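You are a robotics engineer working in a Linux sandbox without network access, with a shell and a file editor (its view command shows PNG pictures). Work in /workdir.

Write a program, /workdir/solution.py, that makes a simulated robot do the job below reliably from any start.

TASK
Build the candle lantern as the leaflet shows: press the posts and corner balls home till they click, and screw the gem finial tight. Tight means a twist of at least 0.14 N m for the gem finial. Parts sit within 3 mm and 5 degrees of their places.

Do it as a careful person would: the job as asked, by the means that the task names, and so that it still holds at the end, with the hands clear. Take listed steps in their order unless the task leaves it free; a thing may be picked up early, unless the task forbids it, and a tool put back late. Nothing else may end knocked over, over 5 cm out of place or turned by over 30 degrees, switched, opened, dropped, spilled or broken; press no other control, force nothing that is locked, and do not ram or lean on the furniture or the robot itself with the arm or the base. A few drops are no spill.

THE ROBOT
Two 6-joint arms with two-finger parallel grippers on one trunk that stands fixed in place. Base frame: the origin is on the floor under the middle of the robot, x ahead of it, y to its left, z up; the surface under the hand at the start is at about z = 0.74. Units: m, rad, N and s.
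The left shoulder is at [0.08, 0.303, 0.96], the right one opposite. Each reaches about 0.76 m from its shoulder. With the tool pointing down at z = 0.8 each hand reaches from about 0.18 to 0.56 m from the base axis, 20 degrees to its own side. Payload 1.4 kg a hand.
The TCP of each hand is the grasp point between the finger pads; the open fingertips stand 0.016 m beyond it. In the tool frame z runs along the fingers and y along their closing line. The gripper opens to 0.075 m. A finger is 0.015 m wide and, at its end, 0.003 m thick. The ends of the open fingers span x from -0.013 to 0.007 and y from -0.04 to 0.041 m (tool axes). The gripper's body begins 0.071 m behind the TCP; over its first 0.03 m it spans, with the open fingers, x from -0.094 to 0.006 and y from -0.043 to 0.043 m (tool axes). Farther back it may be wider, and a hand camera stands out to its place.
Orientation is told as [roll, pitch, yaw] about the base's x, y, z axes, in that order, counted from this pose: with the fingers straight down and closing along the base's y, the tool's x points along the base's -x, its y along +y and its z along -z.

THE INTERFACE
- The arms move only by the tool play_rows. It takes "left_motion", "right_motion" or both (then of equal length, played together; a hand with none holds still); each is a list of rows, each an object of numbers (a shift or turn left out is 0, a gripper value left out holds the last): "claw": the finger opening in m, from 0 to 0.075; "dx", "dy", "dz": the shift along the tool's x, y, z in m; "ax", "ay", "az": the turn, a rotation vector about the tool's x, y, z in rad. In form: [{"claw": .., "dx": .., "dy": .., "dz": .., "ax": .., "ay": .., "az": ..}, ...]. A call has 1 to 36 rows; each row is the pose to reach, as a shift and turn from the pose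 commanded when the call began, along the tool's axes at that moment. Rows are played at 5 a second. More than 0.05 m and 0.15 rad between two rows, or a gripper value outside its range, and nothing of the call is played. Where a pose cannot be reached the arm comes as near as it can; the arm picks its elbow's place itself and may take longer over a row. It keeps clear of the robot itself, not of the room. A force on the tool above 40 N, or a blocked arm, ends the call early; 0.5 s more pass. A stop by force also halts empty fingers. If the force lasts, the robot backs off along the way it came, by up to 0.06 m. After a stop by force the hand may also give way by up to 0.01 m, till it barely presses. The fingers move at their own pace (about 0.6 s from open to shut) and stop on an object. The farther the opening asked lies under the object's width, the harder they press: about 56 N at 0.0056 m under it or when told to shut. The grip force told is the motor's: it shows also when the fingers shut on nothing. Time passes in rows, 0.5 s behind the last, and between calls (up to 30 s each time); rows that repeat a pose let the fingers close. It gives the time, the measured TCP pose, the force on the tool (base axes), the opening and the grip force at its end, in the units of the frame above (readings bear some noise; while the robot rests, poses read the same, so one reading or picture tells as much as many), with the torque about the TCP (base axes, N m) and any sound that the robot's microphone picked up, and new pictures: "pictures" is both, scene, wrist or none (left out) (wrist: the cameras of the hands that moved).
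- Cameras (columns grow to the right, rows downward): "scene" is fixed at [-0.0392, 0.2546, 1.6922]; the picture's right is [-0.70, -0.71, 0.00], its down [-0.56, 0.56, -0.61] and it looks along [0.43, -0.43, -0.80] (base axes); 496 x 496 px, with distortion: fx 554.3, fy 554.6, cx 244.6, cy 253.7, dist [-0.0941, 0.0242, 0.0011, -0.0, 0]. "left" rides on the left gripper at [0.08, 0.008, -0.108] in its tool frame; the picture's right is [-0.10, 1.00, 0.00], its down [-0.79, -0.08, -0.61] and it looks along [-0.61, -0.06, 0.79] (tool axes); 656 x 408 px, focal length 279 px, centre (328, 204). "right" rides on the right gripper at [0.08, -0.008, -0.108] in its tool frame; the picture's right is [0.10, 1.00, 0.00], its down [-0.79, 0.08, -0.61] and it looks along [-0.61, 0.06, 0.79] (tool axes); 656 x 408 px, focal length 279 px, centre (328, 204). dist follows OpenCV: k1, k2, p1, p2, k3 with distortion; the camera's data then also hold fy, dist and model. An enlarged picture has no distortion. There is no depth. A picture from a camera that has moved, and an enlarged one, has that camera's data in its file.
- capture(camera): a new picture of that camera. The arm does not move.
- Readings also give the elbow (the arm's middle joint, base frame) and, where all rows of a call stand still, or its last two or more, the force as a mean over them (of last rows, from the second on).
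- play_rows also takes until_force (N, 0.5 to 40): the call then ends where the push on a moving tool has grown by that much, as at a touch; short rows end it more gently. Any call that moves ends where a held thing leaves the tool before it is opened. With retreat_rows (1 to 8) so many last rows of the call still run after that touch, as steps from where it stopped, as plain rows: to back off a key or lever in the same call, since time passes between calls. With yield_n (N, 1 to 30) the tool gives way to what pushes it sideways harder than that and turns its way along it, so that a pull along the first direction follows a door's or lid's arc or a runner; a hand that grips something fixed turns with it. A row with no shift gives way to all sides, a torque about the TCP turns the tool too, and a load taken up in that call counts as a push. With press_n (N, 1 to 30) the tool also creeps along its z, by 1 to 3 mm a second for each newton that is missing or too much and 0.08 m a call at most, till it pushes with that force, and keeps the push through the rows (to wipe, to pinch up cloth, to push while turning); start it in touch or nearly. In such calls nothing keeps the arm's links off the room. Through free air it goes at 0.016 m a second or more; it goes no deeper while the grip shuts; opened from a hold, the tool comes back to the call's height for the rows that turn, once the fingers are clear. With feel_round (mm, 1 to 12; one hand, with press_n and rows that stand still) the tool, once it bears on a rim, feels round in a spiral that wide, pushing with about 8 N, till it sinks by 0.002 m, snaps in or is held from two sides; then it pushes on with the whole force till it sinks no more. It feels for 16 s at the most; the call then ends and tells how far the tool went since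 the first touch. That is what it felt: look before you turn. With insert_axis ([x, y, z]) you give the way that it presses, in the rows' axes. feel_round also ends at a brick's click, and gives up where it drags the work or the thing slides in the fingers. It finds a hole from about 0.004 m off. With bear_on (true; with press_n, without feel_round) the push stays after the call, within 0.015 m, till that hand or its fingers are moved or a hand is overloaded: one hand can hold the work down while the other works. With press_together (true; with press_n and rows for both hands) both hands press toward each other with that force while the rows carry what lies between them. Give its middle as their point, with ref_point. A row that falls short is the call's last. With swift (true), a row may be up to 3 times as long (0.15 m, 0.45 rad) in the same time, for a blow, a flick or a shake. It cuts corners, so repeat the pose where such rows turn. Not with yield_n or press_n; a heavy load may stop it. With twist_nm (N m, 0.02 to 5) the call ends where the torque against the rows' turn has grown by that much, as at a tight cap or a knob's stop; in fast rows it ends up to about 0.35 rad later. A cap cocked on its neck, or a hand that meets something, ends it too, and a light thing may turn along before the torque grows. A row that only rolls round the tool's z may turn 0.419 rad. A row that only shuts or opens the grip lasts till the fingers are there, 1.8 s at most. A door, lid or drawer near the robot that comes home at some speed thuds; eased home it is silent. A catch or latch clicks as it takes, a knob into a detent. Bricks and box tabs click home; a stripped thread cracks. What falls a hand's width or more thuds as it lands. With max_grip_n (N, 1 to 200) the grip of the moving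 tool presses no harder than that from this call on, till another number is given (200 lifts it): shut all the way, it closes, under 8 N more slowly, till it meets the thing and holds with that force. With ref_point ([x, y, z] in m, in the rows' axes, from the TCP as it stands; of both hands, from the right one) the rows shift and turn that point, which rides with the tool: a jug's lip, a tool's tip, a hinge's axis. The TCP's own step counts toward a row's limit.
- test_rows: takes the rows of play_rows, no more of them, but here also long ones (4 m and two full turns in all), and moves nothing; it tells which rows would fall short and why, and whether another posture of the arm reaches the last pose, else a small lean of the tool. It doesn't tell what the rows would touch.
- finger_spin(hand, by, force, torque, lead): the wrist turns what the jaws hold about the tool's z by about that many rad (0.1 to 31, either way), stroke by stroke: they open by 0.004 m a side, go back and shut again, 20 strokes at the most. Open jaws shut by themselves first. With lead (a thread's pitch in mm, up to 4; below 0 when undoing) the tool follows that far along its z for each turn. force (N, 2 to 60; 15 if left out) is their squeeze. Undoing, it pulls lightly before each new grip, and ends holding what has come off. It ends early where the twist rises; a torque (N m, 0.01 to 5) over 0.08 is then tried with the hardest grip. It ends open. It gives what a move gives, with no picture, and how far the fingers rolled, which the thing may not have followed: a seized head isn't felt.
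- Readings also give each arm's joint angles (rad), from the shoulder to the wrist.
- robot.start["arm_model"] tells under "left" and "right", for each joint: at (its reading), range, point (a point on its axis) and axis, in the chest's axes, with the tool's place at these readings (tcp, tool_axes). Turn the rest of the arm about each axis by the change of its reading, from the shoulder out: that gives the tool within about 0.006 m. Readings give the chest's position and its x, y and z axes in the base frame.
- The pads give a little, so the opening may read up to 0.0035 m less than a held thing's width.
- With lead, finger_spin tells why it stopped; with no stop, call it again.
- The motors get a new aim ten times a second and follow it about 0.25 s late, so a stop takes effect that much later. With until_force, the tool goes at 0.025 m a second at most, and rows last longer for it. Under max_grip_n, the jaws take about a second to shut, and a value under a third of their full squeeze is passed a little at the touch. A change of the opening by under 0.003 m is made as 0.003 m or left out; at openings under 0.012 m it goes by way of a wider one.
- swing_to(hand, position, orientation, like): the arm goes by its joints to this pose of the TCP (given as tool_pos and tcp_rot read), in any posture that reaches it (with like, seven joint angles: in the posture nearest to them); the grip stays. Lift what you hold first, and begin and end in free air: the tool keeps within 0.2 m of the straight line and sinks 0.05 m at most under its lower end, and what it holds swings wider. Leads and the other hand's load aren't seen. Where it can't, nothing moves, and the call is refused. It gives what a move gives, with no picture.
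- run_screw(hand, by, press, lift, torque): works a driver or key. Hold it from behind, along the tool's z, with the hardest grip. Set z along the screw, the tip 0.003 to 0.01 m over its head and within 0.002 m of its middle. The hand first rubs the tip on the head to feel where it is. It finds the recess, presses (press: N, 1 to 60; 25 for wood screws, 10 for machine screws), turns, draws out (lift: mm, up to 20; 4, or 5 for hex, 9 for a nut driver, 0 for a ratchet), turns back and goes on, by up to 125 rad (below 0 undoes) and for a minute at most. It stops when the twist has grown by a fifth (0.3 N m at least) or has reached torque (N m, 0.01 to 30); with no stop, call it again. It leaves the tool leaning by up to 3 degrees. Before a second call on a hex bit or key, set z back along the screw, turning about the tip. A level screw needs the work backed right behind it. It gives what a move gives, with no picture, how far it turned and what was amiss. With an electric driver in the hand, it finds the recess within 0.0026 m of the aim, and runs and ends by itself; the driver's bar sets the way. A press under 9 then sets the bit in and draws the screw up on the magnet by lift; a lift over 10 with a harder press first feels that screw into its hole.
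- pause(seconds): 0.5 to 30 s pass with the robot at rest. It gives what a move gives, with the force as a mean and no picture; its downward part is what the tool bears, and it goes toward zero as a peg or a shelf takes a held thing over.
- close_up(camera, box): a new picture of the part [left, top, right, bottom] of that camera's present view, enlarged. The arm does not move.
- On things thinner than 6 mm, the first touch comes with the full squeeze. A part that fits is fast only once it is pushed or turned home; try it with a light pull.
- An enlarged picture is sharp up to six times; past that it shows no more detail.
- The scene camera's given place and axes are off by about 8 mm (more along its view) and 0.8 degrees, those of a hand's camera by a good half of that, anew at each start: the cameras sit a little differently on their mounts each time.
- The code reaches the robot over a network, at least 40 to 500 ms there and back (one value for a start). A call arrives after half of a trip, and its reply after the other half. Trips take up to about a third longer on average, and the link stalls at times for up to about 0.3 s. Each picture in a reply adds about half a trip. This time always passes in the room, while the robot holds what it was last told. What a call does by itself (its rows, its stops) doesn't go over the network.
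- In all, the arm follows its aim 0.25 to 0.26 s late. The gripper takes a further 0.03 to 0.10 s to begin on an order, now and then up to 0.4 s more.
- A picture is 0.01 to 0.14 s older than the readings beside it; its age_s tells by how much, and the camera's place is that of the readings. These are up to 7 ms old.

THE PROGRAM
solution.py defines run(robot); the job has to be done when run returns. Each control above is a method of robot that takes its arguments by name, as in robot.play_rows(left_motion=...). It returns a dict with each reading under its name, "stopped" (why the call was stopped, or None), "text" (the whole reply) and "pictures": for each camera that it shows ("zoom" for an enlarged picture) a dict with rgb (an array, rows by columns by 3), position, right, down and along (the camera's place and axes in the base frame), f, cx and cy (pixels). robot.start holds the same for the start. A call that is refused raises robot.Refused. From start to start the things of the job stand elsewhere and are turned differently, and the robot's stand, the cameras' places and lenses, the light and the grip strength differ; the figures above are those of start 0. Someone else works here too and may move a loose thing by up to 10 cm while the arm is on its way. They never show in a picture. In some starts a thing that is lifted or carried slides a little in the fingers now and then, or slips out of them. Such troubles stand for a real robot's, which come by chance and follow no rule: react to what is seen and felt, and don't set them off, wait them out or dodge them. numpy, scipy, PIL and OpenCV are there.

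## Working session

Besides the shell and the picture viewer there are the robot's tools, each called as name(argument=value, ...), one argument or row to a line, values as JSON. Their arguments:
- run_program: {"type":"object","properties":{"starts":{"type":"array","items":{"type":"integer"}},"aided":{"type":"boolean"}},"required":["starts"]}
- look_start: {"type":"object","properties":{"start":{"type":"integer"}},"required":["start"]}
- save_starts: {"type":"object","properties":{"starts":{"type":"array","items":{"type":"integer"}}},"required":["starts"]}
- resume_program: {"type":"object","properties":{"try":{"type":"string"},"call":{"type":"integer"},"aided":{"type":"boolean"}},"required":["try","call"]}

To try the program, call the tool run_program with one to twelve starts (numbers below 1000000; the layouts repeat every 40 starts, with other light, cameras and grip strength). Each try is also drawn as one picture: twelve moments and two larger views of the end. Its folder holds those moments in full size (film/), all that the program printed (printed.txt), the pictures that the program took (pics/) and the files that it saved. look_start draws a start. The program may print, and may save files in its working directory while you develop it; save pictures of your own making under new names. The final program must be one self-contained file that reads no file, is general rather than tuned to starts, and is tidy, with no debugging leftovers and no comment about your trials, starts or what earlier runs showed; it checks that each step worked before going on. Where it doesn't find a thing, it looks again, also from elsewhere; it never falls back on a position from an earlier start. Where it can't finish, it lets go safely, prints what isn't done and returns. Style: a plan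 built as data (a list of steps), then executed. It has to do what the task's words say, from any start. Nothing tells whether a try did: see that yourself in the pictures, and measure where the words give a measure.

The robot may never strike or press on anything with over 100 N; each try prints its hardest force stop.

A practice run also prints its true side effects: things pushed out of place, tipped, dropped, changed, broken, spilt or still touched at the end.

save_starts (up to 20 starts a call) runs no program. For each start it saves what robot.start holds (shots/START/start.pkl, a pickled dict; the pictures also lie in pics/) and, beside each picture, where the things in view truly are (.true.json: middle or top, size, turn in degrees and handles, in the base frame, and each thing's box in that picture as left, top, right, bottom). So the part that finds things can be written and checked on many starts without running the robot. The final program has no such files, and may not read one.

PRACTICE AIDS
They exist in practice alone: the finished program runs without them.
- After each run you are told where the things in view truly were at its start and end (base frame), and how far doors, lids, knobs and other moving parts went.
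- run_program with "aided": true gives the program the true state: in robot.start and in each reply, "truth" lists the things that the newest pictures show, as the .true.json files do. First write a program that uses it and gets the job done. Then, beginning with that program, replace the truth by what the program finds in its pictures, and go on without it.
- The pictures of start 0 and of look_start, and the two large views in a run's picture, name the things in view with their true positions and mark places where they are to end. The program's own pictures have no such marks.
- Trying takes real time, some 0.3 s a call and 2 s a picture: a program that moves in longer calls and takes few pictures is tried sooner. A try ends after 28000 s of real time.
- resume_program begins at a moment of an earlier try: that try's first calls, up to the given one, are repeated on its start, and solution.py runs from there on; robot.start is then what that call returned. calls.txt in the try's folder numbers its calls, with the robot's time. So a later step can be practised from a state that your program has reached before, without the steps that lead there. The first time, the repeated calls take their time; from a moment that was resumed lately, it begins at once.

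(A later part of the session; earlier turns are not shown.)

```bash
cd /workdir; cat src/e_kin.py src/f_belief.py src/g_arm.py
```

```text
# ---------------------------------------------------------------------------
# Kinematics
# ---------------------------------------------------------------------------

class Chain:
    """One arm's geometry. Joints: swing, shoulder, elbow, wrist pitch, wrist side, roll."""

    def __init__(self, model, chest):
        used = [k for k, axis in enumerate(model["axis"]) if any(axis)]
        at, limits = np.array(model["at"])[used], np.array(model["range"])[used]
        base, shoulder, elbow, wrist, side, _ = np.array(model["point"])[used] + chest
        axes, reach = np.array(model["tool_axes"]), np.array(model["tcp"]) + chest - wrist
        pitch_axis, side_axis = np.array(model["axis"])[used][[3, 4]]
        link = unit(np.cross(pitch_axis, side_axis))
        link *= np.sign(link @ (side - wrist))
        self.base = np.r_[base[:2], shoulder[2]]
        self.offset = np.linalg.norm((shoulder - base)[:2])
        self.upper, self.fore = np.linalg.norm(elbow - shoulder), np.linalg.norm(wrist - elbow)
        self.link = link @ (side - wrist)
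        self.hand = axes @ (reach - self.link * link) * [1, 0, 1]
        self.crook = at[2] - math.acos(unit(elbow - shoulder) @ unit(wrist - elbow))
        half = np.diff(limits, axis=1)[:, 0] / 2
        self.low = np.r_[-2.5, limits[1, 0], self.crook, -half[3:]]
        self.high = np.r_[2.5, limits[1:3, 1], half[3:]]

    def frames(self, q):
        """Joint points (..., 6, 3), joint axes (..., 6, 3) and the tool pose (..., 4, 4)."""
        q = np.asarray(q, float)[..., None]
        swing, shoulder, elbow, pitch, side, roll = np.moveaxis(q, -2, 0)
        out = np.concatenate([np.cos(swing), np.sin(swing), 0 * swing], -1)
        across = np.cross(UP, out)

        def way(angle):
            return np.sin(angle) * out + np.cos(angle) * UP

        total = shoulder + elbow + pitch
        points = [self.base + 0 * out, self.base + self.offset * out]
        for length, angle in ((self.upper, shoulder), (self.fore, shoulder + elbow - self.crook), (self.link, total)):
            points.append(points[-1] + length * way(angle))
        back = way(total + math.pi / 2)
        z = np.cos(side) * way(total) - np.sin(side) * across
        x = np.cos(roll) * back + np.sin(roll) * np.cross(z, back)
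        T = np.zeros(q.shape[:-2] + (4, 4))
        T[..., :3, :] = np.stack([x, np.cross(z, x), z, points[-1] + self.hand[0] * x + self.hand[2] * z], -1)
        T[..., 3, 3] = 1
        return np.stack(points + points[-1:], -2), np.stack([UP + 0 * out, across, across, across, back, z], -2), T

    def tool(self, q):
        return self.frames(q)[2]

    def jacobian(self, q):
        points, axes, T = self.frames(q)
        return np.vstack([np.cross(axes, T[:3, 3] - points).T, axes.T])

    def solve(self, T):
        """Joint angles for tool poses, and the room (rad) to the nearest limit; below 0 is out of reach."""
        x, z = T[..., :3, 0], T[..., :3, 2]
        hub = T[..., :3, 3] - self.hand[0] * x - self.hand[2] * z - self.base
        swing = np.arctan2(hub[..., 1], hub[..., 0])
        out = np.stack([np.cos(swing), np.sin(swing), 0 * swing], -1)
        side = -np.arcsin(np.clip((z * np.cross(UP, out)).sum(-1), -1, 1))
        total = np.arctan2((z * out).sum(-1), z[..., 2]) % (2 * math.pi)
        back = np.cos(total)[..., None] * out - np.sin(total)[..., None] * UP
        roll = np.arctan2((x * np.cross(z, back)).sum(-1), (x * back).sum(-1))
        far = np.hypot(hub[..., 0], hub[..., 1]) - self.offset - self.link * np.sin(total)
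        high = hub[..., 2] - self.link * np.cos(total)
        cosine = (far ** 2 + high ** 2 - self.upper ** 2 - self.fore ** 2) / (2 * self.upper * self.fore)
        bend = np.arccos(np.clip(cosine, -1, 1))
        shoulder = np.arctan2(far, high) - np.arctan2(self.fore * np.sin(bend), self.upper + self.fore * np.cos(bend))
        q = np.stack([swing, shoulder, bend + self.crook, total - shoulder - bend - self.crook, side, roll], -1)
        room = np.minimum(q - self.low, self.high - q)
        room[..., 2] = np.minimum(0.8 * (1 - cosine), self.high[2] - q[..., 2])
        return q, room.min(-1)


def read_pose(reply, hand):
    return pose(reply[hand + "_tool_pos"], Rotation.from_euler("xyz", reply[hand + "_tcp_rot"]).as_matrix() @ FINGERS_DOWN)


# ---------------------------------------------------------------------------
# What is known: one Gaussian over the arms' errors and the poses of all bodies
# ---------------------------------------------------------------------------

def carry(A, B):
    """Maps a step of pose A to the step of a pose B that is fixed to it."""
    M = np.eye(6)
    M[:3, 3:] = -cross_matrix(B[:3, 3] - A[:3, 3])
    return M


def both(T):
    """Turns a step from the axes of T into the outer axes."""
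    return np.kron(np.eye(2), T[:3, :3])


class Belief:
    """Also serves as the room's frame, the parent of all that stands by itself."""

    def __init__(self):
        self.cov, self.owners = np.zeros((0, 0)), []

    def pose(self):
        return np.eye(4)

    def jacobian(self):
        return np.zeros((6, len(self.cov)))

    def add(self, owner, cov):
        self.owners.append(owner)
        self.cov = block_diag(self.cov, cov)
        return slice(len(self.cov) - len(cov), len(self.cov))

    def restate(self, slot, rows, noise):
        """Makes a slot's errors a linear function of the present ones, plus noise."""
        mixed = rows @ self.cov
        self.cov[slot], self.cov[:, slot] = mixed, mixed.T
        self.cov[slot, slot] = mixed @ rows.T + noise

    def update(self, H, info, pull):
        shared = self.cov @ H.T
        gain = shared @ np.linalg.inv(np.eye(len(H)) + info @ H @ shared)
        self.cov = self.cov - gain @ info @ shared.T
        self.cov = (self.cov + self.cov.T) / 2
        step = gain @ pull
        for owner in self.owners:
            owner.absorb(step[owner.slot])

    def relation(self, body, frame):
        """The Jacobian and covariance of a body's pose as seen from another frame (room axes)."""
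        H = body.jacobian() - carry(frame.pose(), body.pose()) @ frame.jacobian()
        return H, H @ self.cov @ H.T


class Body:
    """A rigid thing at pose T in its parent: the room, a hand or another body."""

    def __init__(self, belief, kind=None, name=""):
        self.belief, self.kind, self.name = belief, kind, name
        self.parent, self.T, self.play = None, np.eye(4), None
        self.slot = belief.add(self, np.zeros((6, 6)))

    @property
    def shape(self):
        return self.kind.shape

    def pose(self):
        return self.parent.pose() @ self.T

    def line(self):
        """The body and all those that it rests in."""
        return [self] + (self.parent.line() if isinstance(self.parent, Body) else [])

    def root(self):
        return self.line()[-1]

    def jacobian(self):
        outer = self.parent.pose()
        J = carry(outer, outer @ self.T) @ self.parent.jacobian()
        J[:, self.slot] += both(outer)
        return J

    def absorb(self, step):
        self.T = nudged(self.T, step)

    def put(self, parent, T, cov, play=None):
        """Starts afresh at T in the parent; play is how far it may shift there unnoticed."""
        self.parent, self.T, self.play = parent, T, cov if play is None else play
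        self.belief.restate(self.slot, self.belief.jacobian(), cov)

    def attach(self, parent):
        """Changes the parent and keeps all that is known."""
        rows = both(parent.pose()).T @ self.belief.relation(self, parent)[0]
        self.parent, self.T = parent, inv(parent.pose()) @ self.pose()
        self.belief.restate(self.slot, rows, 0)

    def loosen(self, cov):
        self.belief.cov[self.slot, self.slot] += cov

    def expect(self, frame, T, deviations):
        """Takes it as measured that the body is at T in a frame, within deviations along T's own axes."""
        there = frame.pose() @ T
        info = both(there) @ np.diag(np.asarray(deviations, float) ** -2) @ both(there).T
        self.belief.update(self.belief.relation(self, frame)[0], info, info @ gap(there, self.pose()))


# ---------------------------------------------------------------------------
# An arm: its readings, its true pose as far as it is known, and its motions
# ---------------------------------------------------------------------------

ROW_KEYS = ("dx", "dy", "dz", "ax", "ay", "az")
WIDEST = 75 * MM
LINK_MASSES = (1.2, 0.8, 0.45, 0.4, 0.4)
STIFFNESS = np.array([80, 80, 80, 10, 10, 10])   # of the joints, N m per rad
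WOBBLE = 0.0025
# Mean and deviation of the errors between readings and truth.
JOINT_ERRORS = np.vstack([
    [(0, WOBBLE)] * 6,                                                # what the terms below leave over
    [(0, 0.03)] * 6,                                                  # zero offsets
    [(0, 0), (0.004, 0.002), (0.004, 0.002), (0.014, 0.006), (0.014, 0.006), (0, 0)],  # give under weight
    [(0, 0), (0.002, 0.003), (0.002, 0.003), (0.002, 0.003), (0.002, 0.003), (0, 0)],  # play
    [(0, 0.005)] * 12])                                               # eccentricity
FRAME_ERRORS = np.vstack([
    [(0, 0.003)] * 3, [(0, 0.008), (-0.014, 0.008), (0, 0.008)],      # the arm's foot
    [(0, 0.002)] * 3, [(0, 0.001)] * 3])                              # link lengths, hand


class Trouble(Exception):
    """A step did not go as planned."""


class Camera(Body):
    def __init__(self, arm):
        super().__init__(arm.belief, name=arm.name)
        first = arm.robot.start["pictures"][arm.name]
        self.lens, self.level = Lens(first), np.percentile(np.mean(first["rgb"], 2), 75)
        self.mount = inv(arm.read) @ self.lens.read_pose
        self.put(arm, self.mount, spread(4 * MM, 0.45 * DEG))

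    def shoot(self, points=None, most=6.0):
        """A picture, enlarged around points of the room if any are given."""
        zoom, robot = 1, self.parent.robot
        if points is not None:
            pixels = self.lens.project(moved(inv(self.pose()), points))
            size = np.array([self.lens.width, self.lens.height])
            low, high = np.clip(pixels.min(0), 0, size), np.clip(pixels.max(0), 0, size)
            zoom = min(most, (size / (high - low + 16)).min())
        if zoom > 1.1:
            corner = np.clip((low + high - size / zoom) / 2, 0, size - size / zoom)
            data = robot.close_up(camera=self.name, box=np.r_[corner, corner + size / zoom].tolist())["pictures"]["zoom"]
        else:
            data = robot.capture(camera=self.name)["pictures"][self.name]
        picture = Picture(data, self.level)
        self.parent.sense(picture.read_pose @ inv(self.mount))
        return picture


class Arm:
    def __init__(self, robot, belief, name):
        self.robot, self.belief, self.name = robot, belief, name
        self.chain = Chain(robot.start["arm_model"][name], np.array(robot.start["chest position"]))
        errors = np.vstack([JOINT_ERRORS, FRAME_ERRORS])
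        self.errors, self.slot = errors[:, 0], belief.add(self, np.diag(errors[:, 1] ** 2))
        self.read = self.rest = read_pose(robot.start, name)
        self.q, self.known = self.chain.solve(self.read)[0], None
        self.camera = Camera(self)
        self.held, self.sounds = None, ""
        self.hear(robot.start)

    @property
    def shape(self):
        return hand_shape(max(0, round(self.opening / MM * 10)))

    def truly(self, q):
        """The true tool pose at joint readings q, and its Jacobian by the errors."""
        points, axes, T = self.chain.frames(q)
        centres = np.vstack([(points[1:4] + points[2:5]) / 2, points[4] + np.outer([0.03, 0.09], T[:3, 2])])
        moments = np.cross(centres[None] - points[:, None], -9.81 * UP) * np.array(LINK_MASSES)[:, None]
        load = (np.triu(np.einsum("jki,ji->jk", moments, axes), -1)).sum(1)
        terms = np.hstack([np.diag(t) for t in (np.ones(6), np.ones(6), load, np.tanh(load / 0.1), np.sin(q), np.cos(q))])
        points, axes, T = self.chain.frames(q + terms @ self.errors[:len(JOINT_ERRORS)])
        shifts = np.hstack([unit(points[2:5] - points[1:4]).T, T[:3, :3]])
        frame = np.hstack([carry(pose(self.chain.base), T), np.vstack([shifts, 0 * shifts])])
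        joints = np.vstack([np.cross(axes, T[:3, 3] - points).T, axes.T])
        return nudged(T, frame @ self.errors[len(JOINT_ERRORS):]), np.hstack([joints @ terms, frame])

    def pose(self):
        self.known = self.known or self.truly(self.q)
        return self.known[0]

    def jacobian(self):
        self.pose()
        J = self.belief.jacobian()
        J[:, self.slot] = self.known[1]
        return J

    def absorb(self, step):
        self.errors, self.known = self.errors + step, None

    def joints_for(self, T):
        """The joint readings at which the tool truly is at T, and their room to the limits."""
        read = T
        for _ in range(3):
            q = self.chain.solve(read)[0]
            read = nudged(self.chain.tool(q), gap(T, self.truly(q)[0]))
        return self.chain.solve(read)

    def posture(self):
        """The joint angles that a flawless arm would have with its tool where this one's truly is."""
        return self.chain.solve(self.pose())[0]

    def spheres(self, claw=None):
        """Spheres in the tool frame that cover the hand and its load."""
        spheres = hand_spheres(round((self.opening if claw is None else claw) / MM))
        load = moved(self.held.T, skin(self.held.kind)) if self.held else np.zeros((0, 3))
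        return np.vstack([spheres, np.c_[load, np.zeros(len(load))]])

    def obstacle(self):
        """The hand's shape, with its load, and its pose, and spheres along the arm."""
        joints = self.chain.frames(self.posture())[0]
        limbs = np.vstack([np.linspace(a, b, 7) for a, b in zip(joints[1:4], joints[2:5])])
        hull = Shape().add(hand_hull(round(self.opening / MM)), np.eye(4))
        return hull.add(self.held.shape, self.held.T) if self.held else hull, self.pose(), limbs

    def sense(self, read):
        q = self.chain.solve(read)[0]
        way = np.linalg.norm(q - self.q)
        keep = math.exp(-way / 0.35 - 0.08 * min(1, way / 0.01))
        wobble = slice(self.slot.start, self.slot.start + 6)
        self.belief.restate(wobble, keep * np.eye(len(self.belief.cov))[wobble], np.eye(6) * (1 - keep ** 2) * WOBBLE ** 2)
        self.errors[:6] *= keep
        self.read, self.q, self.known = read, q, None

    def hear(self, reply):
        self.sense(read_pose(reply, self.name))
        self.opening, self.reply = reply[self.name + "_opening"], reply
        self.force = np.array(reply[self.name + "_force"])
        self.sounds += str(reply.get("heard") or "")
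        return reply

    def rows(self, reads, claw=None):
        rows, vector = [], np.zeros(3)
        for read in reads:
            step = inv(self.rest) @ read
            short = turn_of(step[:3, :3])
            vector = min(short, short - 2 * math.pi * unit(short), key=lambda way: np.linalg.norm(way - vector))
            rows.append(dict(zip(ROW_KEYS, np.r_[step[:3, 3], vector].tolist())))
            if claw is not None:
                rows[-1]["claw"] = float(np.clip(claw, 0, WIDEST))
        return rows

    def play(self, reads, claw=None, touching=False, **options):
        """Plays poses, given as they would be read, until a call is stopped. Rows count from rest, the pose that the
        arm takes when nothing holds it back; so in free air each call makes up for the error of the one before."""
        for first in range(0, len(reads), 36):
            batch = reads[first:first + 36]
            stopped = self.hear(self.robot.play_rows(**{self.name + "_motion": self.rows(batch, claw)}, **options))["stopped"]
            self.rest = batch[-1] if touching and not stopped else self.read
            if stopped:
                return stopped

    def reaches(self, poses):
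        """Whether the robot agrees to take the tool to these poses, as far as its own body goes."""
        joints = [self.joints_for(T)[0] for T in poses]
        way = np.linspace(self.q, joints[0], 3 + int(np.abs(joints[0] - self.q).max() / 0.35))[1:-1]
        text = self.robot.test_rows(**{self.name + "_motion": self.rows(self.chain.tool(np.vstack([way, joints])))})["text"]
        short = re.search(r"fall short: row ([\d, ]+)", text)
        return not short or max(map(int, re.findall(r"\d+", short[1]))) <= len(way)

    def swing(self, corners, claw=None, pace=1.0):
        """Goes through joint postures, easing in and out."""
        corners = np.vstack([self.q, corners])
        fine = np.vstack([np.linspace(a, b, 40) for a, b in zip(corners, corners[1:])])
        reads = self.chain.tool(fine)
        shifts = np.linalg.norm(np.diff(reads[:, :3, 3], axis=0), axis=1) / 0.036
        turns = Rotation.from_matrix(reads[1:, :3, :3] @ reads[:-1, :3, :3].transpose(0, 2, 1)).magnitude() / 0.125
        way = np.r_[0, np.cumsum(np.maximum(shifts, turns) / pace)]
        speeds = np.r_[0.5, np.ones(max(0, math.ceil(way[-1] - 1.25))), 0.5, 0.25]
        marks = np.cumsum(speeds) / speeds.sum() * way[-1]
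        return self.play(self.chain.tool(np.array([np.interp(marks, way, joint) for joint in fine.T]).T), claw)

    def glide(self, T, stride=12 * MM, claw=None, **options):
        """Takes the tool straight to where it truly is at T."""
        start, step = self.pose(), gap(T, self.pose())
        count = math.ceil(max(np.linalg.norm(step[:3]) / stride, np.linalg.norm(step[3:]) / 0.1, 0.1))
        joints = [self.joints_for(nudged(start, step * (k + 1) / count))[0] for k in range(count)]
        return self.play(self.chain.tool(np.array(joints)), claw, **options)

    def grip(self, claw):
        return self.play([self.rest] * 2, claw, touching=True)

    def bearing(self, q, force, point):
        """The pose to command so that the tool, kept at posture q, pushes straight down at one of its own points."""
        tool = self.chain.tool(q)
        lever = carry(tool, tool @ pose(point))[:3] @ self.chain.jacobian(q)
        return self.chain.tool(q - force * lever[2] / STIFFNESS)

    def give(self, point):
        """How far one of the tool's own points yields upwards, in m per N."""
        return moved(self.read, point)[2] - moved(self.bearing(self.q, 1.0, point), point)[2]

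    def press(self, force, point):
        """Pushes straight down and eases off again."""
        shares = np.r_[np.linspace(0.15, 1, 7), 1, 1, 0.7, 0.4, 0.15, 0.05]
        return self.play([self.bearing(self.q, force * share, point) for share in shares], touching=True)

    def swivel(self, angle, stride, force, point, twist):
        """Turns about the vertical through one of the tool's own points while pushing down on it. Tells whether the
        twist was reached, and how far the tool turned."""
        start, count = self.pose(), math.ceil(abs(angle) / stride)
        tools = [swivelled(angle * (k + 1) / count, moved(start, point)) @ start for k in range(count)]
        stopped = self.play([self.bearing(self.joints_for(T)[0], force, point) for T in tools], touching=True, twist_nm=twist)
        turned = angle / 2 + yaw_of(yawed(-angle / 2) @ self.pose() @ inv(start))
        if not stopped:
            self.play([self.read])
        return "torque" in (stopped or ""), turned
```

```bash
cd /workdir; cat src/h_room.py src/i_station.py
```

```text
# ---------------------------------------------------------------------------
# Clearance and paths
# ---------------------------------------------------------------------------

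CELL = 2.5 * MM
GRID_CORNER, GRID_SIZE = np.array([-0.15, -0.95]), np.array([420, 760])
MARGINS = np.array([0, 1, 2, 4, 6, 8, 12, 18, 24])
STAND = Shape().solid(box_corners((-80, 152), (-442, 442), (740, 862)))
NEVER = 1e6


@functools.lru_cache(maxsize=None)
def hand_spheres(opening):
    """Spheres (x, y, z, radius) in the tool frame that cover the hand at an opening in whole mm."""
    spheres = []
    for z in (16, 11, 5, -2, -11, -20, -28, -35, -48):
        back, inner, outer = (np.interp(-z, -FINGER[:, 0], FINGER[:, k]) for k in (1, 2, 3))
        for x in np.linspace(back, FINGER_FRONT, min(7, 2 + int((FINGER_FRONT - back) / 10))):
            faces = (inner, outer) if x in (back, FINGER_FRONT) else (outer,)
            spheres += [(x, side * (opening / 2 + y), z, 0) for side in (1, -1) for y in faces]
    half = max(46, opening / 2 + 24) - 14
    spheres += [(x, y, -68, 18) for x in np.linspace(-82, -8, 4) for y in np.linspace(-half, half, 4)]
    spheres += [(-52, 0, -100, 40), (-44, 0, -135, 34), (-44, 0, -170, 36), (-44, 0, -200, 36)]
    spheres += [(0, 0, -130, 10), (25, 0, -125, 10), (50, 0, -120, 10), (84, 0, -112, 24)]
    return np.array(spheres) * MM


@functools.lru_cache(maxsize=None)
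def skin(kind):
    """Points on a part's outside."""
    corners = kind.corners[ConvexHull(kind.corners).vertices]
    points = np.array([a + (b - a) * k / 6 for a, b in itertools.combinations(corners, 2) for k in range(1, 6)])
    points = points[np.abs(kind.shape.distance(points)) < MM]
    return np.vstack([corners, points[np.unique(np.round(points / (16 * MM)), axis=0, return_index=True)[1]]])


class Room:
    """Height maps of the given (shape, pose) pairs on the table, widened by each of the margins. other is the
    second arm; shunned are (chain, tool pose) pairs that have not worked."""

    def __init__(self, things, other=None, shunned=()):
        self.other, self.shunned = other, shunned
        heights = np.full(GRID_SIZE, TABLE, np.float32)
        for shape, T in things + [(STAND, np.eye(4))]:
            for planes, corners in zip(shape.solids, shape.corners):
                self.paint(heights, planes @ inv(T), moved(T, corners))
        maps = [heights]
        for grow in np.diff(MARGINS):
            maps.append(cv2.dilate(maps[-1], cv2.getStructuringElement(cv2.MORPH_ELLIPSE, (2 * grow + 1,) * 2)))
        self.maps = np.stack(maps, -1).reshape(-1, len(maps))

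    @staticmethod
    def paint(heights, planes, corners):
        low, high = (np.clip((bound[:2] - GRID_CORNER) / CELL + pad, 0, GRID_SIZE).astype(int)
                     for bound, pad in ((corners.min(0), -1), (corners.max(0), 3)))
        cells = np.stack(np.mgrid[low[0]:high[0], low[1]:high[1]], -1) * CELL + GRID_CORNER
        rise = np.where(np.abs(planes[:, 2]) < 1e-4, 1e-4, planes[:, 2])
        bounds = -(cells @ planes[:, :2].T + planes[:, 3] - 0.4 * CELL * np.linalg.norm(planes[:, :2], axis=1)) / rise
        top = np.where(rise > 0, bounds, corners[:, 2].max()).min(-1)
        bottom = np.where(rise < 0, bounds, corners[:, 2].min()).max(-1)
        patch = heights[low[0]:high[0], low[1]:high[1]]
        patch[:] = np.maximum(patch, np.where(top >= bottom, top, 0))

    def heights(self, points):
        cells = np.clip(np.rint((points[..., :2] - GRID_CORNER) / CELL), 0, GRID_SIZE - 1).astype(np.int32)
        return self.maps[cells[..., 0] * GRID_SIZE[1] + cells[..., 1]]

    def clearance(self, chain, q, spheres):
        """The least distance of the arm, with these spheres in its tool frame, to anything, at each posture."""
        joints, _, T = chain.frames(q)
        limbs = joints[:, 3:4] + (joints[:, 2:3] - joints[:, 3:4]) * np.array([0, 0.2, 0.4, 0.6])[:, None]
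        points = np.concatenate([spheres[:, :3] @ T[:, :3, :3].transpose(0, 2, 1) + T[:, None, :3, 3], limbs], 1)
        radii = np.r_[spheres[:, 3], [38 * MM] * 4]
        free = np.minimum(points[..., 2:].astype(np.float32) - self.heights(points), (MARGINS + 0.4) * CELL).max(-1)
        if self.other:
            shape, place, limbs = self.other
            near = np.linalg.norm(T[:, :3, 3] - place[:3, 3], axis=1) < 0.55
            there = points[near].reshape(-1, 3)
            apart = np.minimum(shape.distance(moved(inv(place), there)),
                               np.linalg.norm(there[:, None] - limbs, axis=-1).min(1) - 42 * MM)
            free[near] = np.minimum(free[near], apart.reshape(-1, len(radii)))
        return (free - radii).min(1)

    def costs(self, chain, tools, spheres, lifts=(), least=0.3 * MM):
        """How awkward each tool pose is, if it must also be reached when shifted by each of the lifts."""
        shape, tools = tools.shape[:-2], tools.reshape(-1, 4, 4)
        q, room = chain.solve(tools)
        for lift in lifts:
            room = np.minimum(room, chain.solve(lift(tools))[1])
        costs = np.full(len(tools), NEVER)
        reached = np.flatnonzero((room > 0.07) & (tools[:, 2, 3] - 0.12 * tools[:, 2, 2] > TABLE + 0.05))
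        for batch in np.array_split(reached, 1 + len(reached) // 500):
            if len(batch):
                free = self.clearance(chain, q[batch], spheres)
                costs[batch] = np.where(free > least, 4 * MM / (np.abs(free) + MM) + 0.012 / room[batch] ** 2
                                        + 0.1 * q[batch, 4] ** 2, NEVER)
        for T in (T for owner, T in self.shunned if owner is chain):
            apart = np.linalg.norm(tools[:, :3, 3] - T[:3, 3], axis=1)
            costs += 3 * np.exp(-(apart / 0.2) ** 2 - (3 - (tools[:, :3, :3] * T[:3, :3]).sum((1, 2))) / 0.3)
        return costs.reshape(shape)

    def blind(self, eyes, targets):
        """Whether something stands in the view from each eye to its target."""
        points = eyes[..., None, :] + (targets - eyes)[..., None, :] * np.linspace(0.1, 0.7, 5)[:, None]
        return (self.heights(points)[..., 1] > points[..., 2]).any(-1)

    def risk(self, chain, a, b, spheres, ends):
        """What it costs that the joint motion from a to b comes near things. The ends of the whole way are given as
        (tool position, clearance): close to them, less is asked."""
        q = np.linspace(a, b, 3 + int(np.abs(b - a).max() / 0.025))
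        at, free = chain.tool(q)[:, :3, 3], self.clearance(chain, q, spheres)
        wanted, needed = (np.minimum(most, np.min([there + slope * np.linalg.norm(at - end, axis=1) for end, there in ends],
                                                  axis=0) - 1.5 * MM) for slope, most in ((0.2, 19 * MM), (0.01, 6 * MM)))
        return NEVER if (free < needed).any() else 200 * max(0, (wanted - free).max())

    def path(self, chain, start, goal, spheres, rng):
        """Postures that lead from start to goal, found on a small road map whose edges are checked on demand."""
        nodes = np.array([start, goal])
        tools = chain.tool(nodes)
        ends = list(zip(tools[:, :3, 3], self.clearance(chain, nodes, spheres)))
        if not self.risk(chain, start, goal, spheres, ends):
            return [goal]
        for T, q in zip(tools, nodes):
            inward = unit((chain.base - T[:3, 3]) * [1, 1, 0])
            above = [raised(T, h) for h in (0.02, 0.04, 0.07, 0.1, 0.14, 0.18, 0.23)] + [backed(0.04)(T)]
            above += [nudged(T, np.r_[UP * rng.uniform(0.02, 0.3) + inward * rng.uniform(-0.07, 0.15) + rng.normal(0, 0.025, 3),
                                      np.cross(UP, inward) * rng.uniform(0, 0.5)]) for _ in range(24)]
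            postures, room = chain.solve(np.array(above))
            nodes = np.vstack([nodes, postures[room > 0.03], [[q[0], 0.1, 1.3, 1.1, 0, 0], [q[0], 0.1, 1.4, 1.3, 0, q[5]]]])
        nodes = np.vstack([nodes[:2], nodes[2:][self.clearance(chain, nodes[2:], spheres) > 0]])
        at = chain.tool(nodes)[:, :3, 3]
        lengths = np.linalg.norm(at[:, None] - at, axis=-1) + 0.15 * np.linalg.norm(nodes[:, None] - nodes, axis=-1) + 0.04
        checked = np.eye(len(nodes), dtype=bool)
        while True:
            usable = lengths if checked.sum() < len(nodes) + 400 else np.where(checked, lengths, NEVER)
            distance, before = dijkstra(usable, indices=0, return_predecessors=True)
            if distance[1] > NEVER / 2:
                return None
            route = [1]
            while route[0]:
                route.insert(0, before[route[0]])
            edge = next((edge for edge in zip(route, route[1:]) if not checked[edge]), None)
            if edge is None:
                return list(nodes[route[1:]])
            lengths[edge] += self.risk(chain, *nodes[list(edge)], spheres, ends)
            checked[edge] = True


# ---------------------------------------------------------------------------
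# The work station: getting about, looking and searching
# ---------------------------------------------------------------------------

KIT = {"plinth": PLINTH, "rack": FULL_RACK, "tray": TRAY, "frame": FRAME, "roof": ROOF, "cup": CUP, "candle": CANDLE,
       "finial": FINIAL, **{f"ball {n}": BALL for n in (1, 2, 3, 4)}, **{f"post {n}": POST for n in (1, 2, 3, 4)},
       "mirror": MIRROR, **{f"pane {n}": PANE for n in (1, 2, 3)}}
LEAFLET = Shape().solid([(x, y, z) for y in (-900, 900) for x, z in ((155, 0), (293, 260), (400, 0), (400, 260))])
UNSEEN = Shape().solid(box_corners((160, 700), (-900, 900), (740, 880))).add(LEAFLET, pose((0.33, 0, TABLE)))
TABLE_SPOTS = np.array(list(itertools.product(np.arange(0.13, 0.66, 0.02), np.arange(-0.8, 0.7, 0.02), (TABLE + 0.015,))))
ON_TABLE = spread(np.array([2.5, 2.5, 0.1]) * MM, np.array([0.05, 0.05, 2.5]) * DEG)
IN_SEAT = spread(0.4 * MM, 1.2 * DEG)
SURE = {FULL_RACK: 0.38, RACK: 0.38, TRAY: 0.38, BALL: 0.45, PLINTH: 0.52}

# What is left of a body that is no longer seen: where it was, and what may still stand there.
Trace = collections.namedtuple("Trace", "parent middle ghosts")


class Station:
    def __init__(self, robot):
        self.robot, self.belief, self.rng = robot, Belief(), np.random.default_rng(0)
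        self.arms = [Arm(robot, self.belief, name) for name in ("right", "left")]
        self.bodies = {name: Body(self.belief, kind, name) for name, kind in KIT.items()}
        self.plinth, self.rack, self.stocked = self.bodies["plinth"], self.bodies["rack"], False
        self.lost, self.aim, self.shunned = {}, None, []
        for arm in self.arms:
            arm.grip(14 * MM)
            self.look(arm, [arm])

    def other(self, arm):
        return self.arms[arm is self.arms[0]]

    def located(self):
        return [body for body in self.bodies.values() if body.root().parent]

    def missing(self):
        return [body for body in self.bodies.values() if not body.parent]

    def lose(self, body):
        """Gives up where a body is; it will be searched for around there."""
        ghosts = [(thing.shape, thing.pose()) for thing in self.located() if body in thing.line()]
        middle, parent, body.parent = moved(body.pose(), body.kind.middle), body.parent, None
        if parent in self.arms:
            parent.held, parent, ghosts = None, None, []
        self.lost[body] = Trace(parent, middle, ghosts)
        raise Trouble(f"the {body.name} is not where it should be")

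    # Getting about

    def room(self, arm=None, without=()):
        """What stands on the table; for a given arm also the other arm."""
        things = [(body.shape, body.pose()) for body in self.located()
                  if body not in without and body.root().parent is self.belief]
        things += [ghost for trace in self.lost.values() for ghost in trace.ghosts]
        things.append((LEAFLET, pose(self.rack.T[:3, 3])) if self.rack.parent else (UNSEEN, np.eye(4)))
        return Room(things, arm and self.other(arm).obstacle(), self.shunned)

    def travel(self, arm, T, claw=None):
        """Takes the tool to T along a free path."""
        self.aim = arm.chain, T
        path = self.room(arm).path(arm.chain, arm.posture(), arm.chain.solve(T)[0], arm.spheres(claw), self.rng)
        if path is None:
            raise Trouble(f"the {arm.name} arm finds no free way")
        stopped = arm.swing([arm.joints_for(arm.chain.tool(q))[0] for q in path], claw)
        if stopped or np.linalg.norm(gap(T, arm.pose())[:3]) > 15 * MM:
            raise Trouble(f"the {arm.name} arm did not arrive ({stopped})")

    def park(self, arm):
        side = np.sign(arm.chain.base[1])
        T = tool_pose((0.23, 0.54 * side, 1.0), 0.9 * side)
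        if np.linalg.norm(gap(T, arm.pose())[:3]) > 0.05:
            self.travel(arm, T)

    # Looking

    def screens(self, camera, body, T=None):
        """All that may stand between a camera and a body."""
        eye = camera.pose()[:3, 3]
        middle, radius = (body.pose()[:3, 3], 0.05) if body in self.arms else (
            moved(body.pose() if T is None else T, body.kind.middle), body.kind.radius)
        screens = [(arm.shape, arm.pose(), (0.8 if arm.camera is camera else 2) * MM)
                   for arm in self.arms if arm is not body and np.linalg.norm(arm.pose()[:3, 3] - eye) < 0.45]
        screens.append((STAND, np.eye(4), 0))
        for thing in self.located():
            centre = moved(thing.pose(), thing.kind.middle)
            nearest = eye + (middle - eye) * np.clip((centre - eye) @ (middle - eye) / np.sum((middle - eye) ** 2), 0, 1)
            if thing is not body and np.linalg.norm(centre - nearest) < radius + thing.kind.radius and thing.kind is not TRAY:
                screens.append((thing.shape, thing.pose(), -MM if thing is getattr(body, "parent", None) else 0.6 * MM))
        return screens

    def learn(self, camera, body, fit):
        """Takes a fit into the belief; a body that is not where it was thought to be has shifted."""
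        if getattr(body, "kind", None) is BALL and fit.T[:3, 2] @ body.pose()[:3, 2] < 0.97:
            body.T = pose(body.T[:3, 3], (inv(body.parent.pose()) @ fit.T)[:3, :3])
            body.loosen(spread(0, 10 * DEG))
        sight = fit.T[:3, 3] - camera.pose()[:3, 3]
        bias = spread(0.1 * MM, 0.15 * DEG) + block_diag(0.004 ** 2 * np.outer(sight, sight), np.zeros((3, 3)))
        soften = np.linalg.inv(np.eye(6) + fit.info @ bias)
        info, pull = soften @ fit.info, soften @ (fit.info @ gap(fit.T, body.pose()) + fit.pull)
        for looser in (1, 4, 25, 0):
            H, cov = self.belief.relation(body, camera)
            weighed = np.linalg.solve(np.eye(6) + info @ cov, pull)
            fit.surprise = weighed @ cov @ weighed
            if fit.surprise < 22 or not looser or body in self.arms:
                break
            for shifted in {body, body.root()}:
                shifted.loosen(looser * shifted.play)
        self.belief.update(H, info, pull)

    def measure(self, camera, picture, body, strict=False):
        """Fits a body to the picture near where it is expected. None if it is out of sight, else whether it is there."""
        cov, screens = 3 * self.belief.relation(body, camera)[1] + spread(0.5 * MM, 0.5 * DEG), self.screens(camera, body)
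        play = np.zeros((6, 6))
        for link in {body, body.root()} if body not in self.arms else ():
            outer = carry(link.pose(), body.pose()) @ both(link.parent.pose())
            play += outer @ link.play @ outer.T
        sure = SURE.get(getattr(body, "kind", None), 0.56)
        fit = fit_part(picture, camera.pose(), body, body.pose(), cov + play, screens)
        if fit.support < sure + 0.1 and fit.seen > 0.12:
            farther = fit_part(picture, camera.pose(), body, body.pose(), cov + 12 * play, screens)
            fit = farther if farther.support > max(sure, fit.support + 0.08) else fit
        self.fit = fit  #dev
        if fit.seen < (0.4 if strict else 0.12):
            return None
        there = fit.support > sure - (0 if strict else 0.12)
        if there:
            self.learn(camera, body, fit)
        return there

    def look(self, arm, *groups, strict=False):
        """One close picture for each group of bodies; tells for each body what measure does."""
        seen = {}
        for group in groups:
            points = [moved(body.pose(), np.vstack(body.shape.corners[:2] + body.shape.corners[4:6] if body in self.arms
                                                   else body.shape.corners)) for body in group]
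            picture = arm.camera.shoot(np.vstack(points), 4.5)
            for body in group:
                seen[body] = self.measure(arm.camera, picture, body, strict)
        return seen

    # Searching

    def vacant(self, spots):
        """Whether a thing that is still missing could lie at each spot."""
        free = np.all((spots[:, :2] > TABLE_SPOTS[0, :2]) & (spots[:, :2] < TABLE_SPOTS[-1, :2]), axis=1)
        for body in self.located():
            if body.parent is self.belief and body.kind not in (RACK, TRAY):
                free &= np.linalg.norm(spots - moved(body.T, body.kind.middle), axis=1) > 0.6 * body.kind.radius
        return free & (LEAFLET.distance(spots - self.rack.T[:3, 3]) > 0 if self.rack.parent else True)

    def examine(self, camera, wide, body, guess):
        """The best fit of a missing body to a close picture of a place, over all the ways that it can lie."""
        kind, middle = body.kind, moved(guess, body.kind.middle)
        picture, guesses = wide, [guess]
        if kind.radius < 0.12:
            picture = camera.shoot(middle + 1.2 * kind.radius * np.vstack([np.eye(3), -np.eye(3)]))
            near = sightings(picture, camera.pose(), kind, kind.rests,
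                             lambda spots: np.linalg.norm(spots - middle, axis=1) < 8 * MM + 0.25 * kind.radius)
            guesses = [T for _, T in near[:2 * len(kind.rests)]] or guesses
        J = camera.jacobian()[3:5]
        askew, sight = math.sqrt(np.trace(J @ self.belief.cov @ J.T)), middle - camera.pose()[:3, 3]
        lean = math.hypot(askew, (0.5 if kind in FLAT else 9) * DEG)
        cov = spread(2 * MM + 0.02 * kind.radius, (lean, lean, 6 * DEG))
        cov[:3, :3] += np.outer(sight, sight) * (0.02 ** 2 + askew ** 2)
        screens = self.screens(camera, body, guess)
        fits = [(fit_part(picture, camera.pose(), body, T, cov, screens, 2), T) for T in guesses]
        fit, T = max(fits, key=lambda entry: entry[0].evidence)
        self.picture, self.fit = picture, fit  #dev
        fit.colour = picture.share(kind.tint, picture.project(moved(inv(camera.pose()) @ fit.T, kind.core)))
        return fit, T, picture

    def identify(self, camera, wide, bodies, rests):
        """Looks in a picture for missing bodies of one kind."""
        kind = bodies[0].kind
        for score, guess in sightings(wide, camera.pose(), kind, kind.rests[:rests], self.vacant)[:len(bodies) + 3]:
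            middle = moved(guess, kind.middle)[None]
            hidden = any(shape.hides(moved(inv(T), camera.pose()[:3, 3]), moved(inv(T), middle), 2 * MM)[0]
                         for shape, T, _ in self.screens(camera, bodies[0], guess)) and kind.radius < 0.12
            if score < 0.3 or hidden or not self.vacant(middle)[0]:
                continue
            fit, T, picture = self.examine(camera, wide, bodies[0], guess)
            if fit.support > SURE.get(kind, 0.6) and fit.seen > (0.4 if kind.radius > 0.12 else 0.6) and fit.colour > 0.65:
                body, flat = bodies.pop(0), kind in FLAT
                if self.lost.pop(body, None) and kind is PLINTH:
                    same = min((pose(R=R) for R in QUARTERS), key=lambda quarter: abs(yaw_of(inv(body.T) @ T @ quarter)))
                    T, fit = T @ same, fit_part(picture, camera.pose(), body, fit.T @ same, IN_SEAT, ())
                lean = (0.05 if flat else 8) * DEG
                body.put(self.belief, T, spread((0.05, 0.05, (0.1 if flat else 5) * MM), (lean, lean, 15 * DEG)),
                         ON_TABLE if flat else spread(2.5 * MM, 3 * DEG))
                self.learn(camera, body, fit)
                if kind is FULL_RACK:
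                    body.kind = RACK
                    for post, hole in zip([post for post in self.missing() if post.kind is POST], POST_HOLES):
                        post.put(body, hole, IN_SEAT)
                if not bodies:
                    return

    def look_again(self, arm, body):
        """A body that seemed gone may be found at its old place from another side."""
        body.parent, middle, _ = self.lost[body]
        if (body in self.located() and arm.camera.lens.shows(moved(inv(arm.camera.pose()), middle), 40)
                and self.look(arm, [body], strict=True)[body]):
            del self.lost[body]
        else:
            body.parent = None

    def stock_rack(self, camera, picture):
        """The rack's slots hold the panes; the golden one is the mirror."""
        view = inv(camera.pose()) @ self.rack.T
        gold = np.array([picture.share(GOLD, picture.project(moved(view @ slot, PANE.core))) for slot in PANE_SLOTS])
        self.stocked = np.sort(gold)[-1] > np.sort(gold)[-2] + 0.4
        panes = [body for body in self.bodies.values() if body.kind in (MIRROR, PANE)]
        for pane, slot in zip(panes, np.argsort(-gold)) if self.stocked else ():
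            pane.put(self.rack, PANE_SLOTS[slot], spread(np.array([0.5, 2, 0.3]) * MM, np.array([0.2, 2.5, 0.6]) * DEG))

    def settle(self, body):
        """A loose thing rests on the table or on a mat."""
        T = body.pose()
        corners = moved(T, body.kind.corners)
        ground = Room([(mat.shape, mat.T) for mat in self.located() if mat.kind in (RACK, TRAY)]).heights(corners)[:, 0]
        above = corners[:, 2] - ground
        if body.parent is self.belief and np.ptp(ground) < MM and abs(above.min()) < 7 * MM:
            H = body.jacobian()[2:3] + np.cross(corners[above.argmin()] - T[:3, 3], UP) @ body.jacobian()[3:]
            info = np.array([[(1.2 * MM) ** -2]])
            self.belief.update(H, info, info[0] * -above.min())

    def viewpoints(self, arm):
        """Tool poses high over the table, and how well each shows each spot of it."""
        side, draw = np.sign(arm.chain.base[1]), self.rng.uniform
        tools = np.array([tool_pose(arm.chain.base * [1, 1, 0] + turn(UP * swing) @ (draw(0.2, 0.42), 0, draw(0.97, 1.05)),
                                    swing + draw(-1.8, 1.8), draw(-0.45, 0.2))
                          for swing in side * draw(-1.2, 1.0, 900)])
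        tools = tools[self.room().costs(arm.chain, tools, arm.spheres(), least=18 * MM) < 2][:200]
        spots = np.array([moved(inv(T @ arm.camera.T), TABLE_SPOTS) for T in tools])
        beside_hand = spots[..., 1] < np.maximum(-0.16 * spots[..., 2], 1.1 * np.abs(spots[..., 0]) - 0.3 * spots[..., 2])
        nearness = np.clip(2.6 - 4.5 * np.linalg.norm(spots, axis=-1), 0, 1)
        return [(arm, T) for T in tools], arm.camera.lens.shows(spots, 30) * beside_hand * nearness

    def search(self, wanted):
        """Looks from one place after another till the wanted bodies are found."""
        if not wanted:
            return
        views, shown = zip(*(self.viewpoints(arm) for arm in self.arms if not arm.held))
        views, shown = sum(views, []), np.vstack(shown)
        eyes = np.array([(T @ arm.camera.T)[:3, 3] for arm, T in views])
        chances = 0.1 + np.exp(-np.sum((TABLE_SPOTS - (0.4, -0.12, TABLE)) ** 2 / np.array([0.2, 0.5, 1]) ** 2, axis=1))
        for trace in self.lost.values():
            chances += 30 * np.exp(-np.sum((TABLE_SPOTS - trace.middle)[:, :2] ** 2, axis=1) / 0.13 ** 2)
        for attempt in range(16):
            if all(body.parent for body in wanted):
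                return
            best = (shown @ (chances * self.vacant(TABLE_SPOTS))).argmax()
            arm, T = views[best]
            chances *= 1 - 0.75 * shown[best]
            shown[np.linalg.norm(eyes - eyes[best], axis=1) < 0.07] *= 0.4
            if not arm.reaches([T]):
                continue
            self.park(self.other(arm))
            self.travel(arm, T, None if arm.opening < 20 * MM else 14 * MM)
            wide = arm.camera.shoot()
            for body in self.located():
                if body.kind in FLAT:
                    self.measure(arm.camera, wide, body)
            for body in list(self.lost):
                self.look_again(arm, body)
            for kind in dict.fromkeys(body.kind for body in self.missing()):
                bodies = [body for body in self.missing() if body.kind is kind]
                if kind is MIRROR and self.rack.parent and not self.stocked:
                    self.stock_rack(arm.camera, wide)
                elif bodies and (self.rack.parent or kind in (PLINTH, FULL_RACK)) and (self.stocked or kind is not PANE):
                    self.identify(arm.camera, wide, bodies, 1 if kind is FINIAL else None)
        if not all(body.parent for body in wanted):
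            raise Trouble("cannot find the " + ", ".join(body.name for body in wanted if not body.parent))
```

```bash
cd /workdir; cat src/j_grasps.py src/l_plan.py
```

```text
# ---------------------------------------------------------------------------
# Choosing grasps
# ---------------------------------------------------------------------------

GAPE = 13 * MM          # the fingers open this much wider than a part to take it
SLACK = 7 * MM          # and this much to let it go
HOVER = 18 * MM         # a part is brought this high over the mouth of its seat
HAND_OVER = 7.0         # what passing a part to the other hand costs
FIRST_TURN = 40 * DEG


def standoff(kind, grasp):
    """How far back from a grasp the fingers are well clear of the part."""
    return float(np.clip(FINGER[0, 0] * MM - moved(inv(grasp), kind.corners)[:, 2].min() + 18 * MM, 35 * MM, 70 * MM))


def steepness(tools):
    return (np.arccos(np.clip(-tools[..., 2, 2], -1, 1)) / 0.65) ** 2


def spheres_at(opening):
    return hand_spheres(round(min(opening, WIDEST) / MM))


@functools.lru_cache(maxsize=None)
def awkwardness(kind):
    """The cost of each grasp by itself: only the fingers' pads may touch the part."""
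    opening = round((kind.width + SLACK) / MM)
    spheres = hand_spheres(opening)
    free = [min((kind.shape.distance(moved(grasp, spheres[:, :3])) - spheres[:, 3]).min(),
                hand_hull(opening).distance(moved(inv(grasp), skin(kind))).min()) for grasp in kind.grasps]
    return np.where(np.array(free) > 0.3 * MM, kind.awkward, NEVER)


def crowding(kind, grasp, others):
    """The cost of a second hand at each of the other grasps while one holds the part."""
    opening = round(kind.width / MM)
    spheres, between = hand_spheres(opening).astype(np.float32), inv(grasp) @ others
    apart = np.flatnonzero(between[:, 2, 2] < 0.4)
    free = np.full(len(others), -1.0)
    free[apart] = np.min([
        (hand_hull(opening).distance((spheres[:, :3] @ T[:, :3, :3].transpose(0, 2, 1) + T[:, None, :3, 3]).reshape(-1, 3))
         .reshape(-1, len(spheres)) - spheres[:, 3]).min(1) for T in (between[apart], np.linalg.inv(between[apart]))], axis=0)
    return np.where(free > 0.5 * MM, 4 * MM / (np.abs(free) + MM), NEVER)


@functools.lru_cache(maxsize=None)
def pair_costs(kind):
    """For each two grasps, the cost of passing the part from the first to the second."""
    usable = np.flatnonzero(awkwardness(kind) < NEVER)
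    turns = kind.turns[::max(1, len(kind.turns) // 4)]
    costs = np.full((len(kind.grasps),) * 2, NEVER)
    for first in usable:
        seconds = usable[usable >= first]
        costs[first, seconds] = costs[seconds, first] = crowding(
            kind, kind.grasps[first], (turns[:, None] @ kind.grasps[seconds]).reshape(-1, 4, 4)).reshape(len(turns), -1).min(0)
    return costs + awkwardness(kind) + HAND_OVER


def pick_costs(room, arm, part, gape):
    """By turn and grasp."""
    kind = part.kind
    tools = part.pose() @ kind.turns[:, None] @ kind.grasps
    lifts = [backed(0.05), lifted(0.035)]
    blind = room.blind((backed(0.03)(tools) @ arm.camera.T)[..., :3, 3], tools[..., :3, 3])
    return room.costs(arm.chain, tools, spheres_at(kind.width + gape), lifts) + steepness(tools) + awkwardness(kind) + 4 * blind


def place_costs(room, arm, kind, seat, grasps):
    """By turn and grasp; the finial must also be turned a little at once, to take the thread."""
    tools = seat @ kind.turns[:, None] @ grasps
    lifts = [lifted(kind.entry + HOVER), backed(0.035)]
    if kind is FINIAL:
        lifts.append(lambda T: swivelled(-FIRST_TURN, seat[:3, 3]) @ T)
    return room.costs(arm.chain, tools, spheres_at(kind.width + SLACK), lifts) + steepness(tools)


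def strokes(room, arm, part):
    """(cost, arm, grasp, angle) for the grasps from which a part can be turned clockwise, and how far."""
    kind, notch = part.kind, 15 * DEG
    grasps = np.array([yawed(-k * notch) for k in range(24)])[:, None] @ kind.grasps
    tools = part.pose() @ grasps
    costs = room.costs(arm.chain, tools, spheres_at(kind.width + GAPE), [backed(0.04)]) + steepness(tools) + awkwardness(kind)
    found = []
    for first, grasp in itertools.product(range(0, 24, 24 // kind.spins), range(len(kind.grasps))):
        way = np.roll(costs[:, grasp], -first)[:17]
        for count in range(2, np.argmax(np.r_[way, NEVER] >= NEVER)):
            found.append((way[:count + 1].mean() - 0.4 * count, arm, grasps[first, grasp], count * notch))
    return found


def meetings(room, giver, taker, options, costs, rng):
    """(cost, pose of the held part, option) for places in the air where the taker can come to the options."""
    part, count = giver.held, 8000
    places = np.tile(np.eye(4), (count, 1, 1))
    places[:, :3, :3] = Rotation.random(count, rng).as_matrix()
    places[:, :3, 3] = rng.uniform((0.24, -0.14, 0.93), (0.44, 0.14, 1.1), (count, 3))
    tools = places @ pose(-part.kind.pad)
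    keep = (giver.chain.solve(tools)[1] > 0.15) & (tools[:, 2, 2] < 0.3)
    places, best = tools[keep] @ part.T, np.argsort(costs)[:40]
    best = best[costs[best] < NEVER]
    reached = np.minimum(*(taker.chain.solve(way(places[:, None] @ options[best]))[1] for way in (backed(0), backed(0.045))))
    rough = np.where(reached > 0.12, costs[best] + 0.012 / np.maximum(reached, 0.1) ** 2 + 4 * places[:, 2:3, 3], NEVER)
    where, which = np.unravel_index(np.argsort(rough, axis=None)[:min(400, (rough < NEVER).sum())], rough.shape)
    total = (costs[best[which]] + room.costs(giver.chain, places[where] @ inv(part.T), giver.spheres(), least=15 * MM)
             + room.costs(taker.chain, places[where] @ options[best[which]], spheres_at(part.kind.width + GAPE),
                          [backed(0.045)], 15 * MM))
    return [(total[k], places[where[k]], options[best[which[k]]]) for k in np.argsort(total)[:8] if total[k] < NEVER]


# ---------------------------------------------------------------------------
# The plan
# ---------------------------------------------------------------------------

Step = collections.namedtuple("Step", "name skill kind mate seat within pushes guide", defaults=(None, None, None, MM, (), None))


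def seat_at(x, y, z, quarter=0):
    return pose(np.array([x, y, z]) * MM, QUARTERS[quarter])


FAR_TO_NEAR = {"far left": (1, 1), "far right": (1, -1), "near left": (-1, 1), "near right": (-1, -1)}
PLAN = [
    Step("plinth within reach", Builder.bring_near, PLINTH, within=4 * MM),
    Step("cup in the ring", Builder.assemble, CUP, "plinth", seat_at(0, 0, 20)),
    Step("candle in the cup", Builder.assemble, CANDLE, "cup", seat_at(0, 0, 4)),
    *(Step(f"{corner} post", Builder.assemble, POST, "plinth", seat_at(50 * x, 50 * y, 20), pushes=(18, 26, 32))
      for corner, (x, y) in FAR_TO_NEAR.items()),
    Step("mirror pane at the back", Builder.assemble, MIRROR, "plinth", seat_at(50, 0, 20, 1), guide=POST),
    Step("left lattice pane", Builder.assemble, PANE, "plinth", seat_at(0, 50, 20), guide=POST),
    Step("right lattice pane", Builder.assemble, PANE, "plinth", seat_at(0, -50, 20), guide=POST),
    Step("front lattice pane", Builder.assemble, PANE, "plinth", seat_at(-50, 0, 20, 1), guide=POST),
    Step("top frame", Builder.assemble, FRAME, "plinth", seat_at(0, 0, 120), guide=POST),
    *(Step(f"{corner} ball", Builder.assemble, BALL, "frame", seat_at(53 * x, 53 * y, 22.3), pushes=(12, 20, 28))
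      for corner, (x, y) in FAR_TO_NEAR.items()),
    Step("roof", Builder.assemble, ROOF, "frame", seat_at(0, 0, 14.3)),
    Step("gem finial on its stud", Builder.assemble, FINIAL, "roof", raised(seat_at(0, 0, 37.5), THREAD), 0.7 * MM),
    Step("gem finial screwed tight", Builder.tighten, FINIAL, "roof", seat_at(0, 0, 37.5), 0.7 * MM),
]
HIGH_SEATS = [(step.kind, step.seat) for step in PLAN if step.kind in (MIRROR, PANE)] + [(FINIAL, seat_at(0, 0, 178))]
MOVES, SETBACKS = 70, 12    # the most that one step may take


def carry_out(builder, step):
    """Works on a step until it reports that it is done; after a setback it looks again and goes on from there."""
    setbacks, builder.shunned = [], []
    for _ in range(MOVES):
        try:
            builder.search(builder.missing())
            if step.skill(builder, step):
                return
        except (Trouble, builder.robot.Refused) as trouble:
            log("TROUBLE", step.name, ":", trouble)
            setbacks.append(str(trouble))
            builder.shunned += [builder.aim] if builder.aim else []
            if len(setbacks) == SETBACKS:
                break
    raise Trouble(setbacks[-1] if setbacks else "it does not come to an end")


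def withdraw(builder):
    """Puts down what the hands hold and takes them away from the work."""
    for arm in builder.arms * 2:
        try:
            if arm.held:
                builder.put_down(arm)
            builder.park(arm)
        except (Trouble, builder.robot.Refused) as trouble:
            print(f"While clearing the {arm.name} hand: {trouble}.")


def run(robot):
    builder = Builder(robot)
    left = list(PLAN)
    try:
        while left:
            carry_out(builder, left[0])
            left.pop(0)
    except Trouble as trouble:
        print(f"Stopped at '{left[0].name}': {trouble}.")
    withdraw(builder)
    print("Not done: " + "; ".join(step.name for step in left) + "." if left else "The lantern is built.")
```

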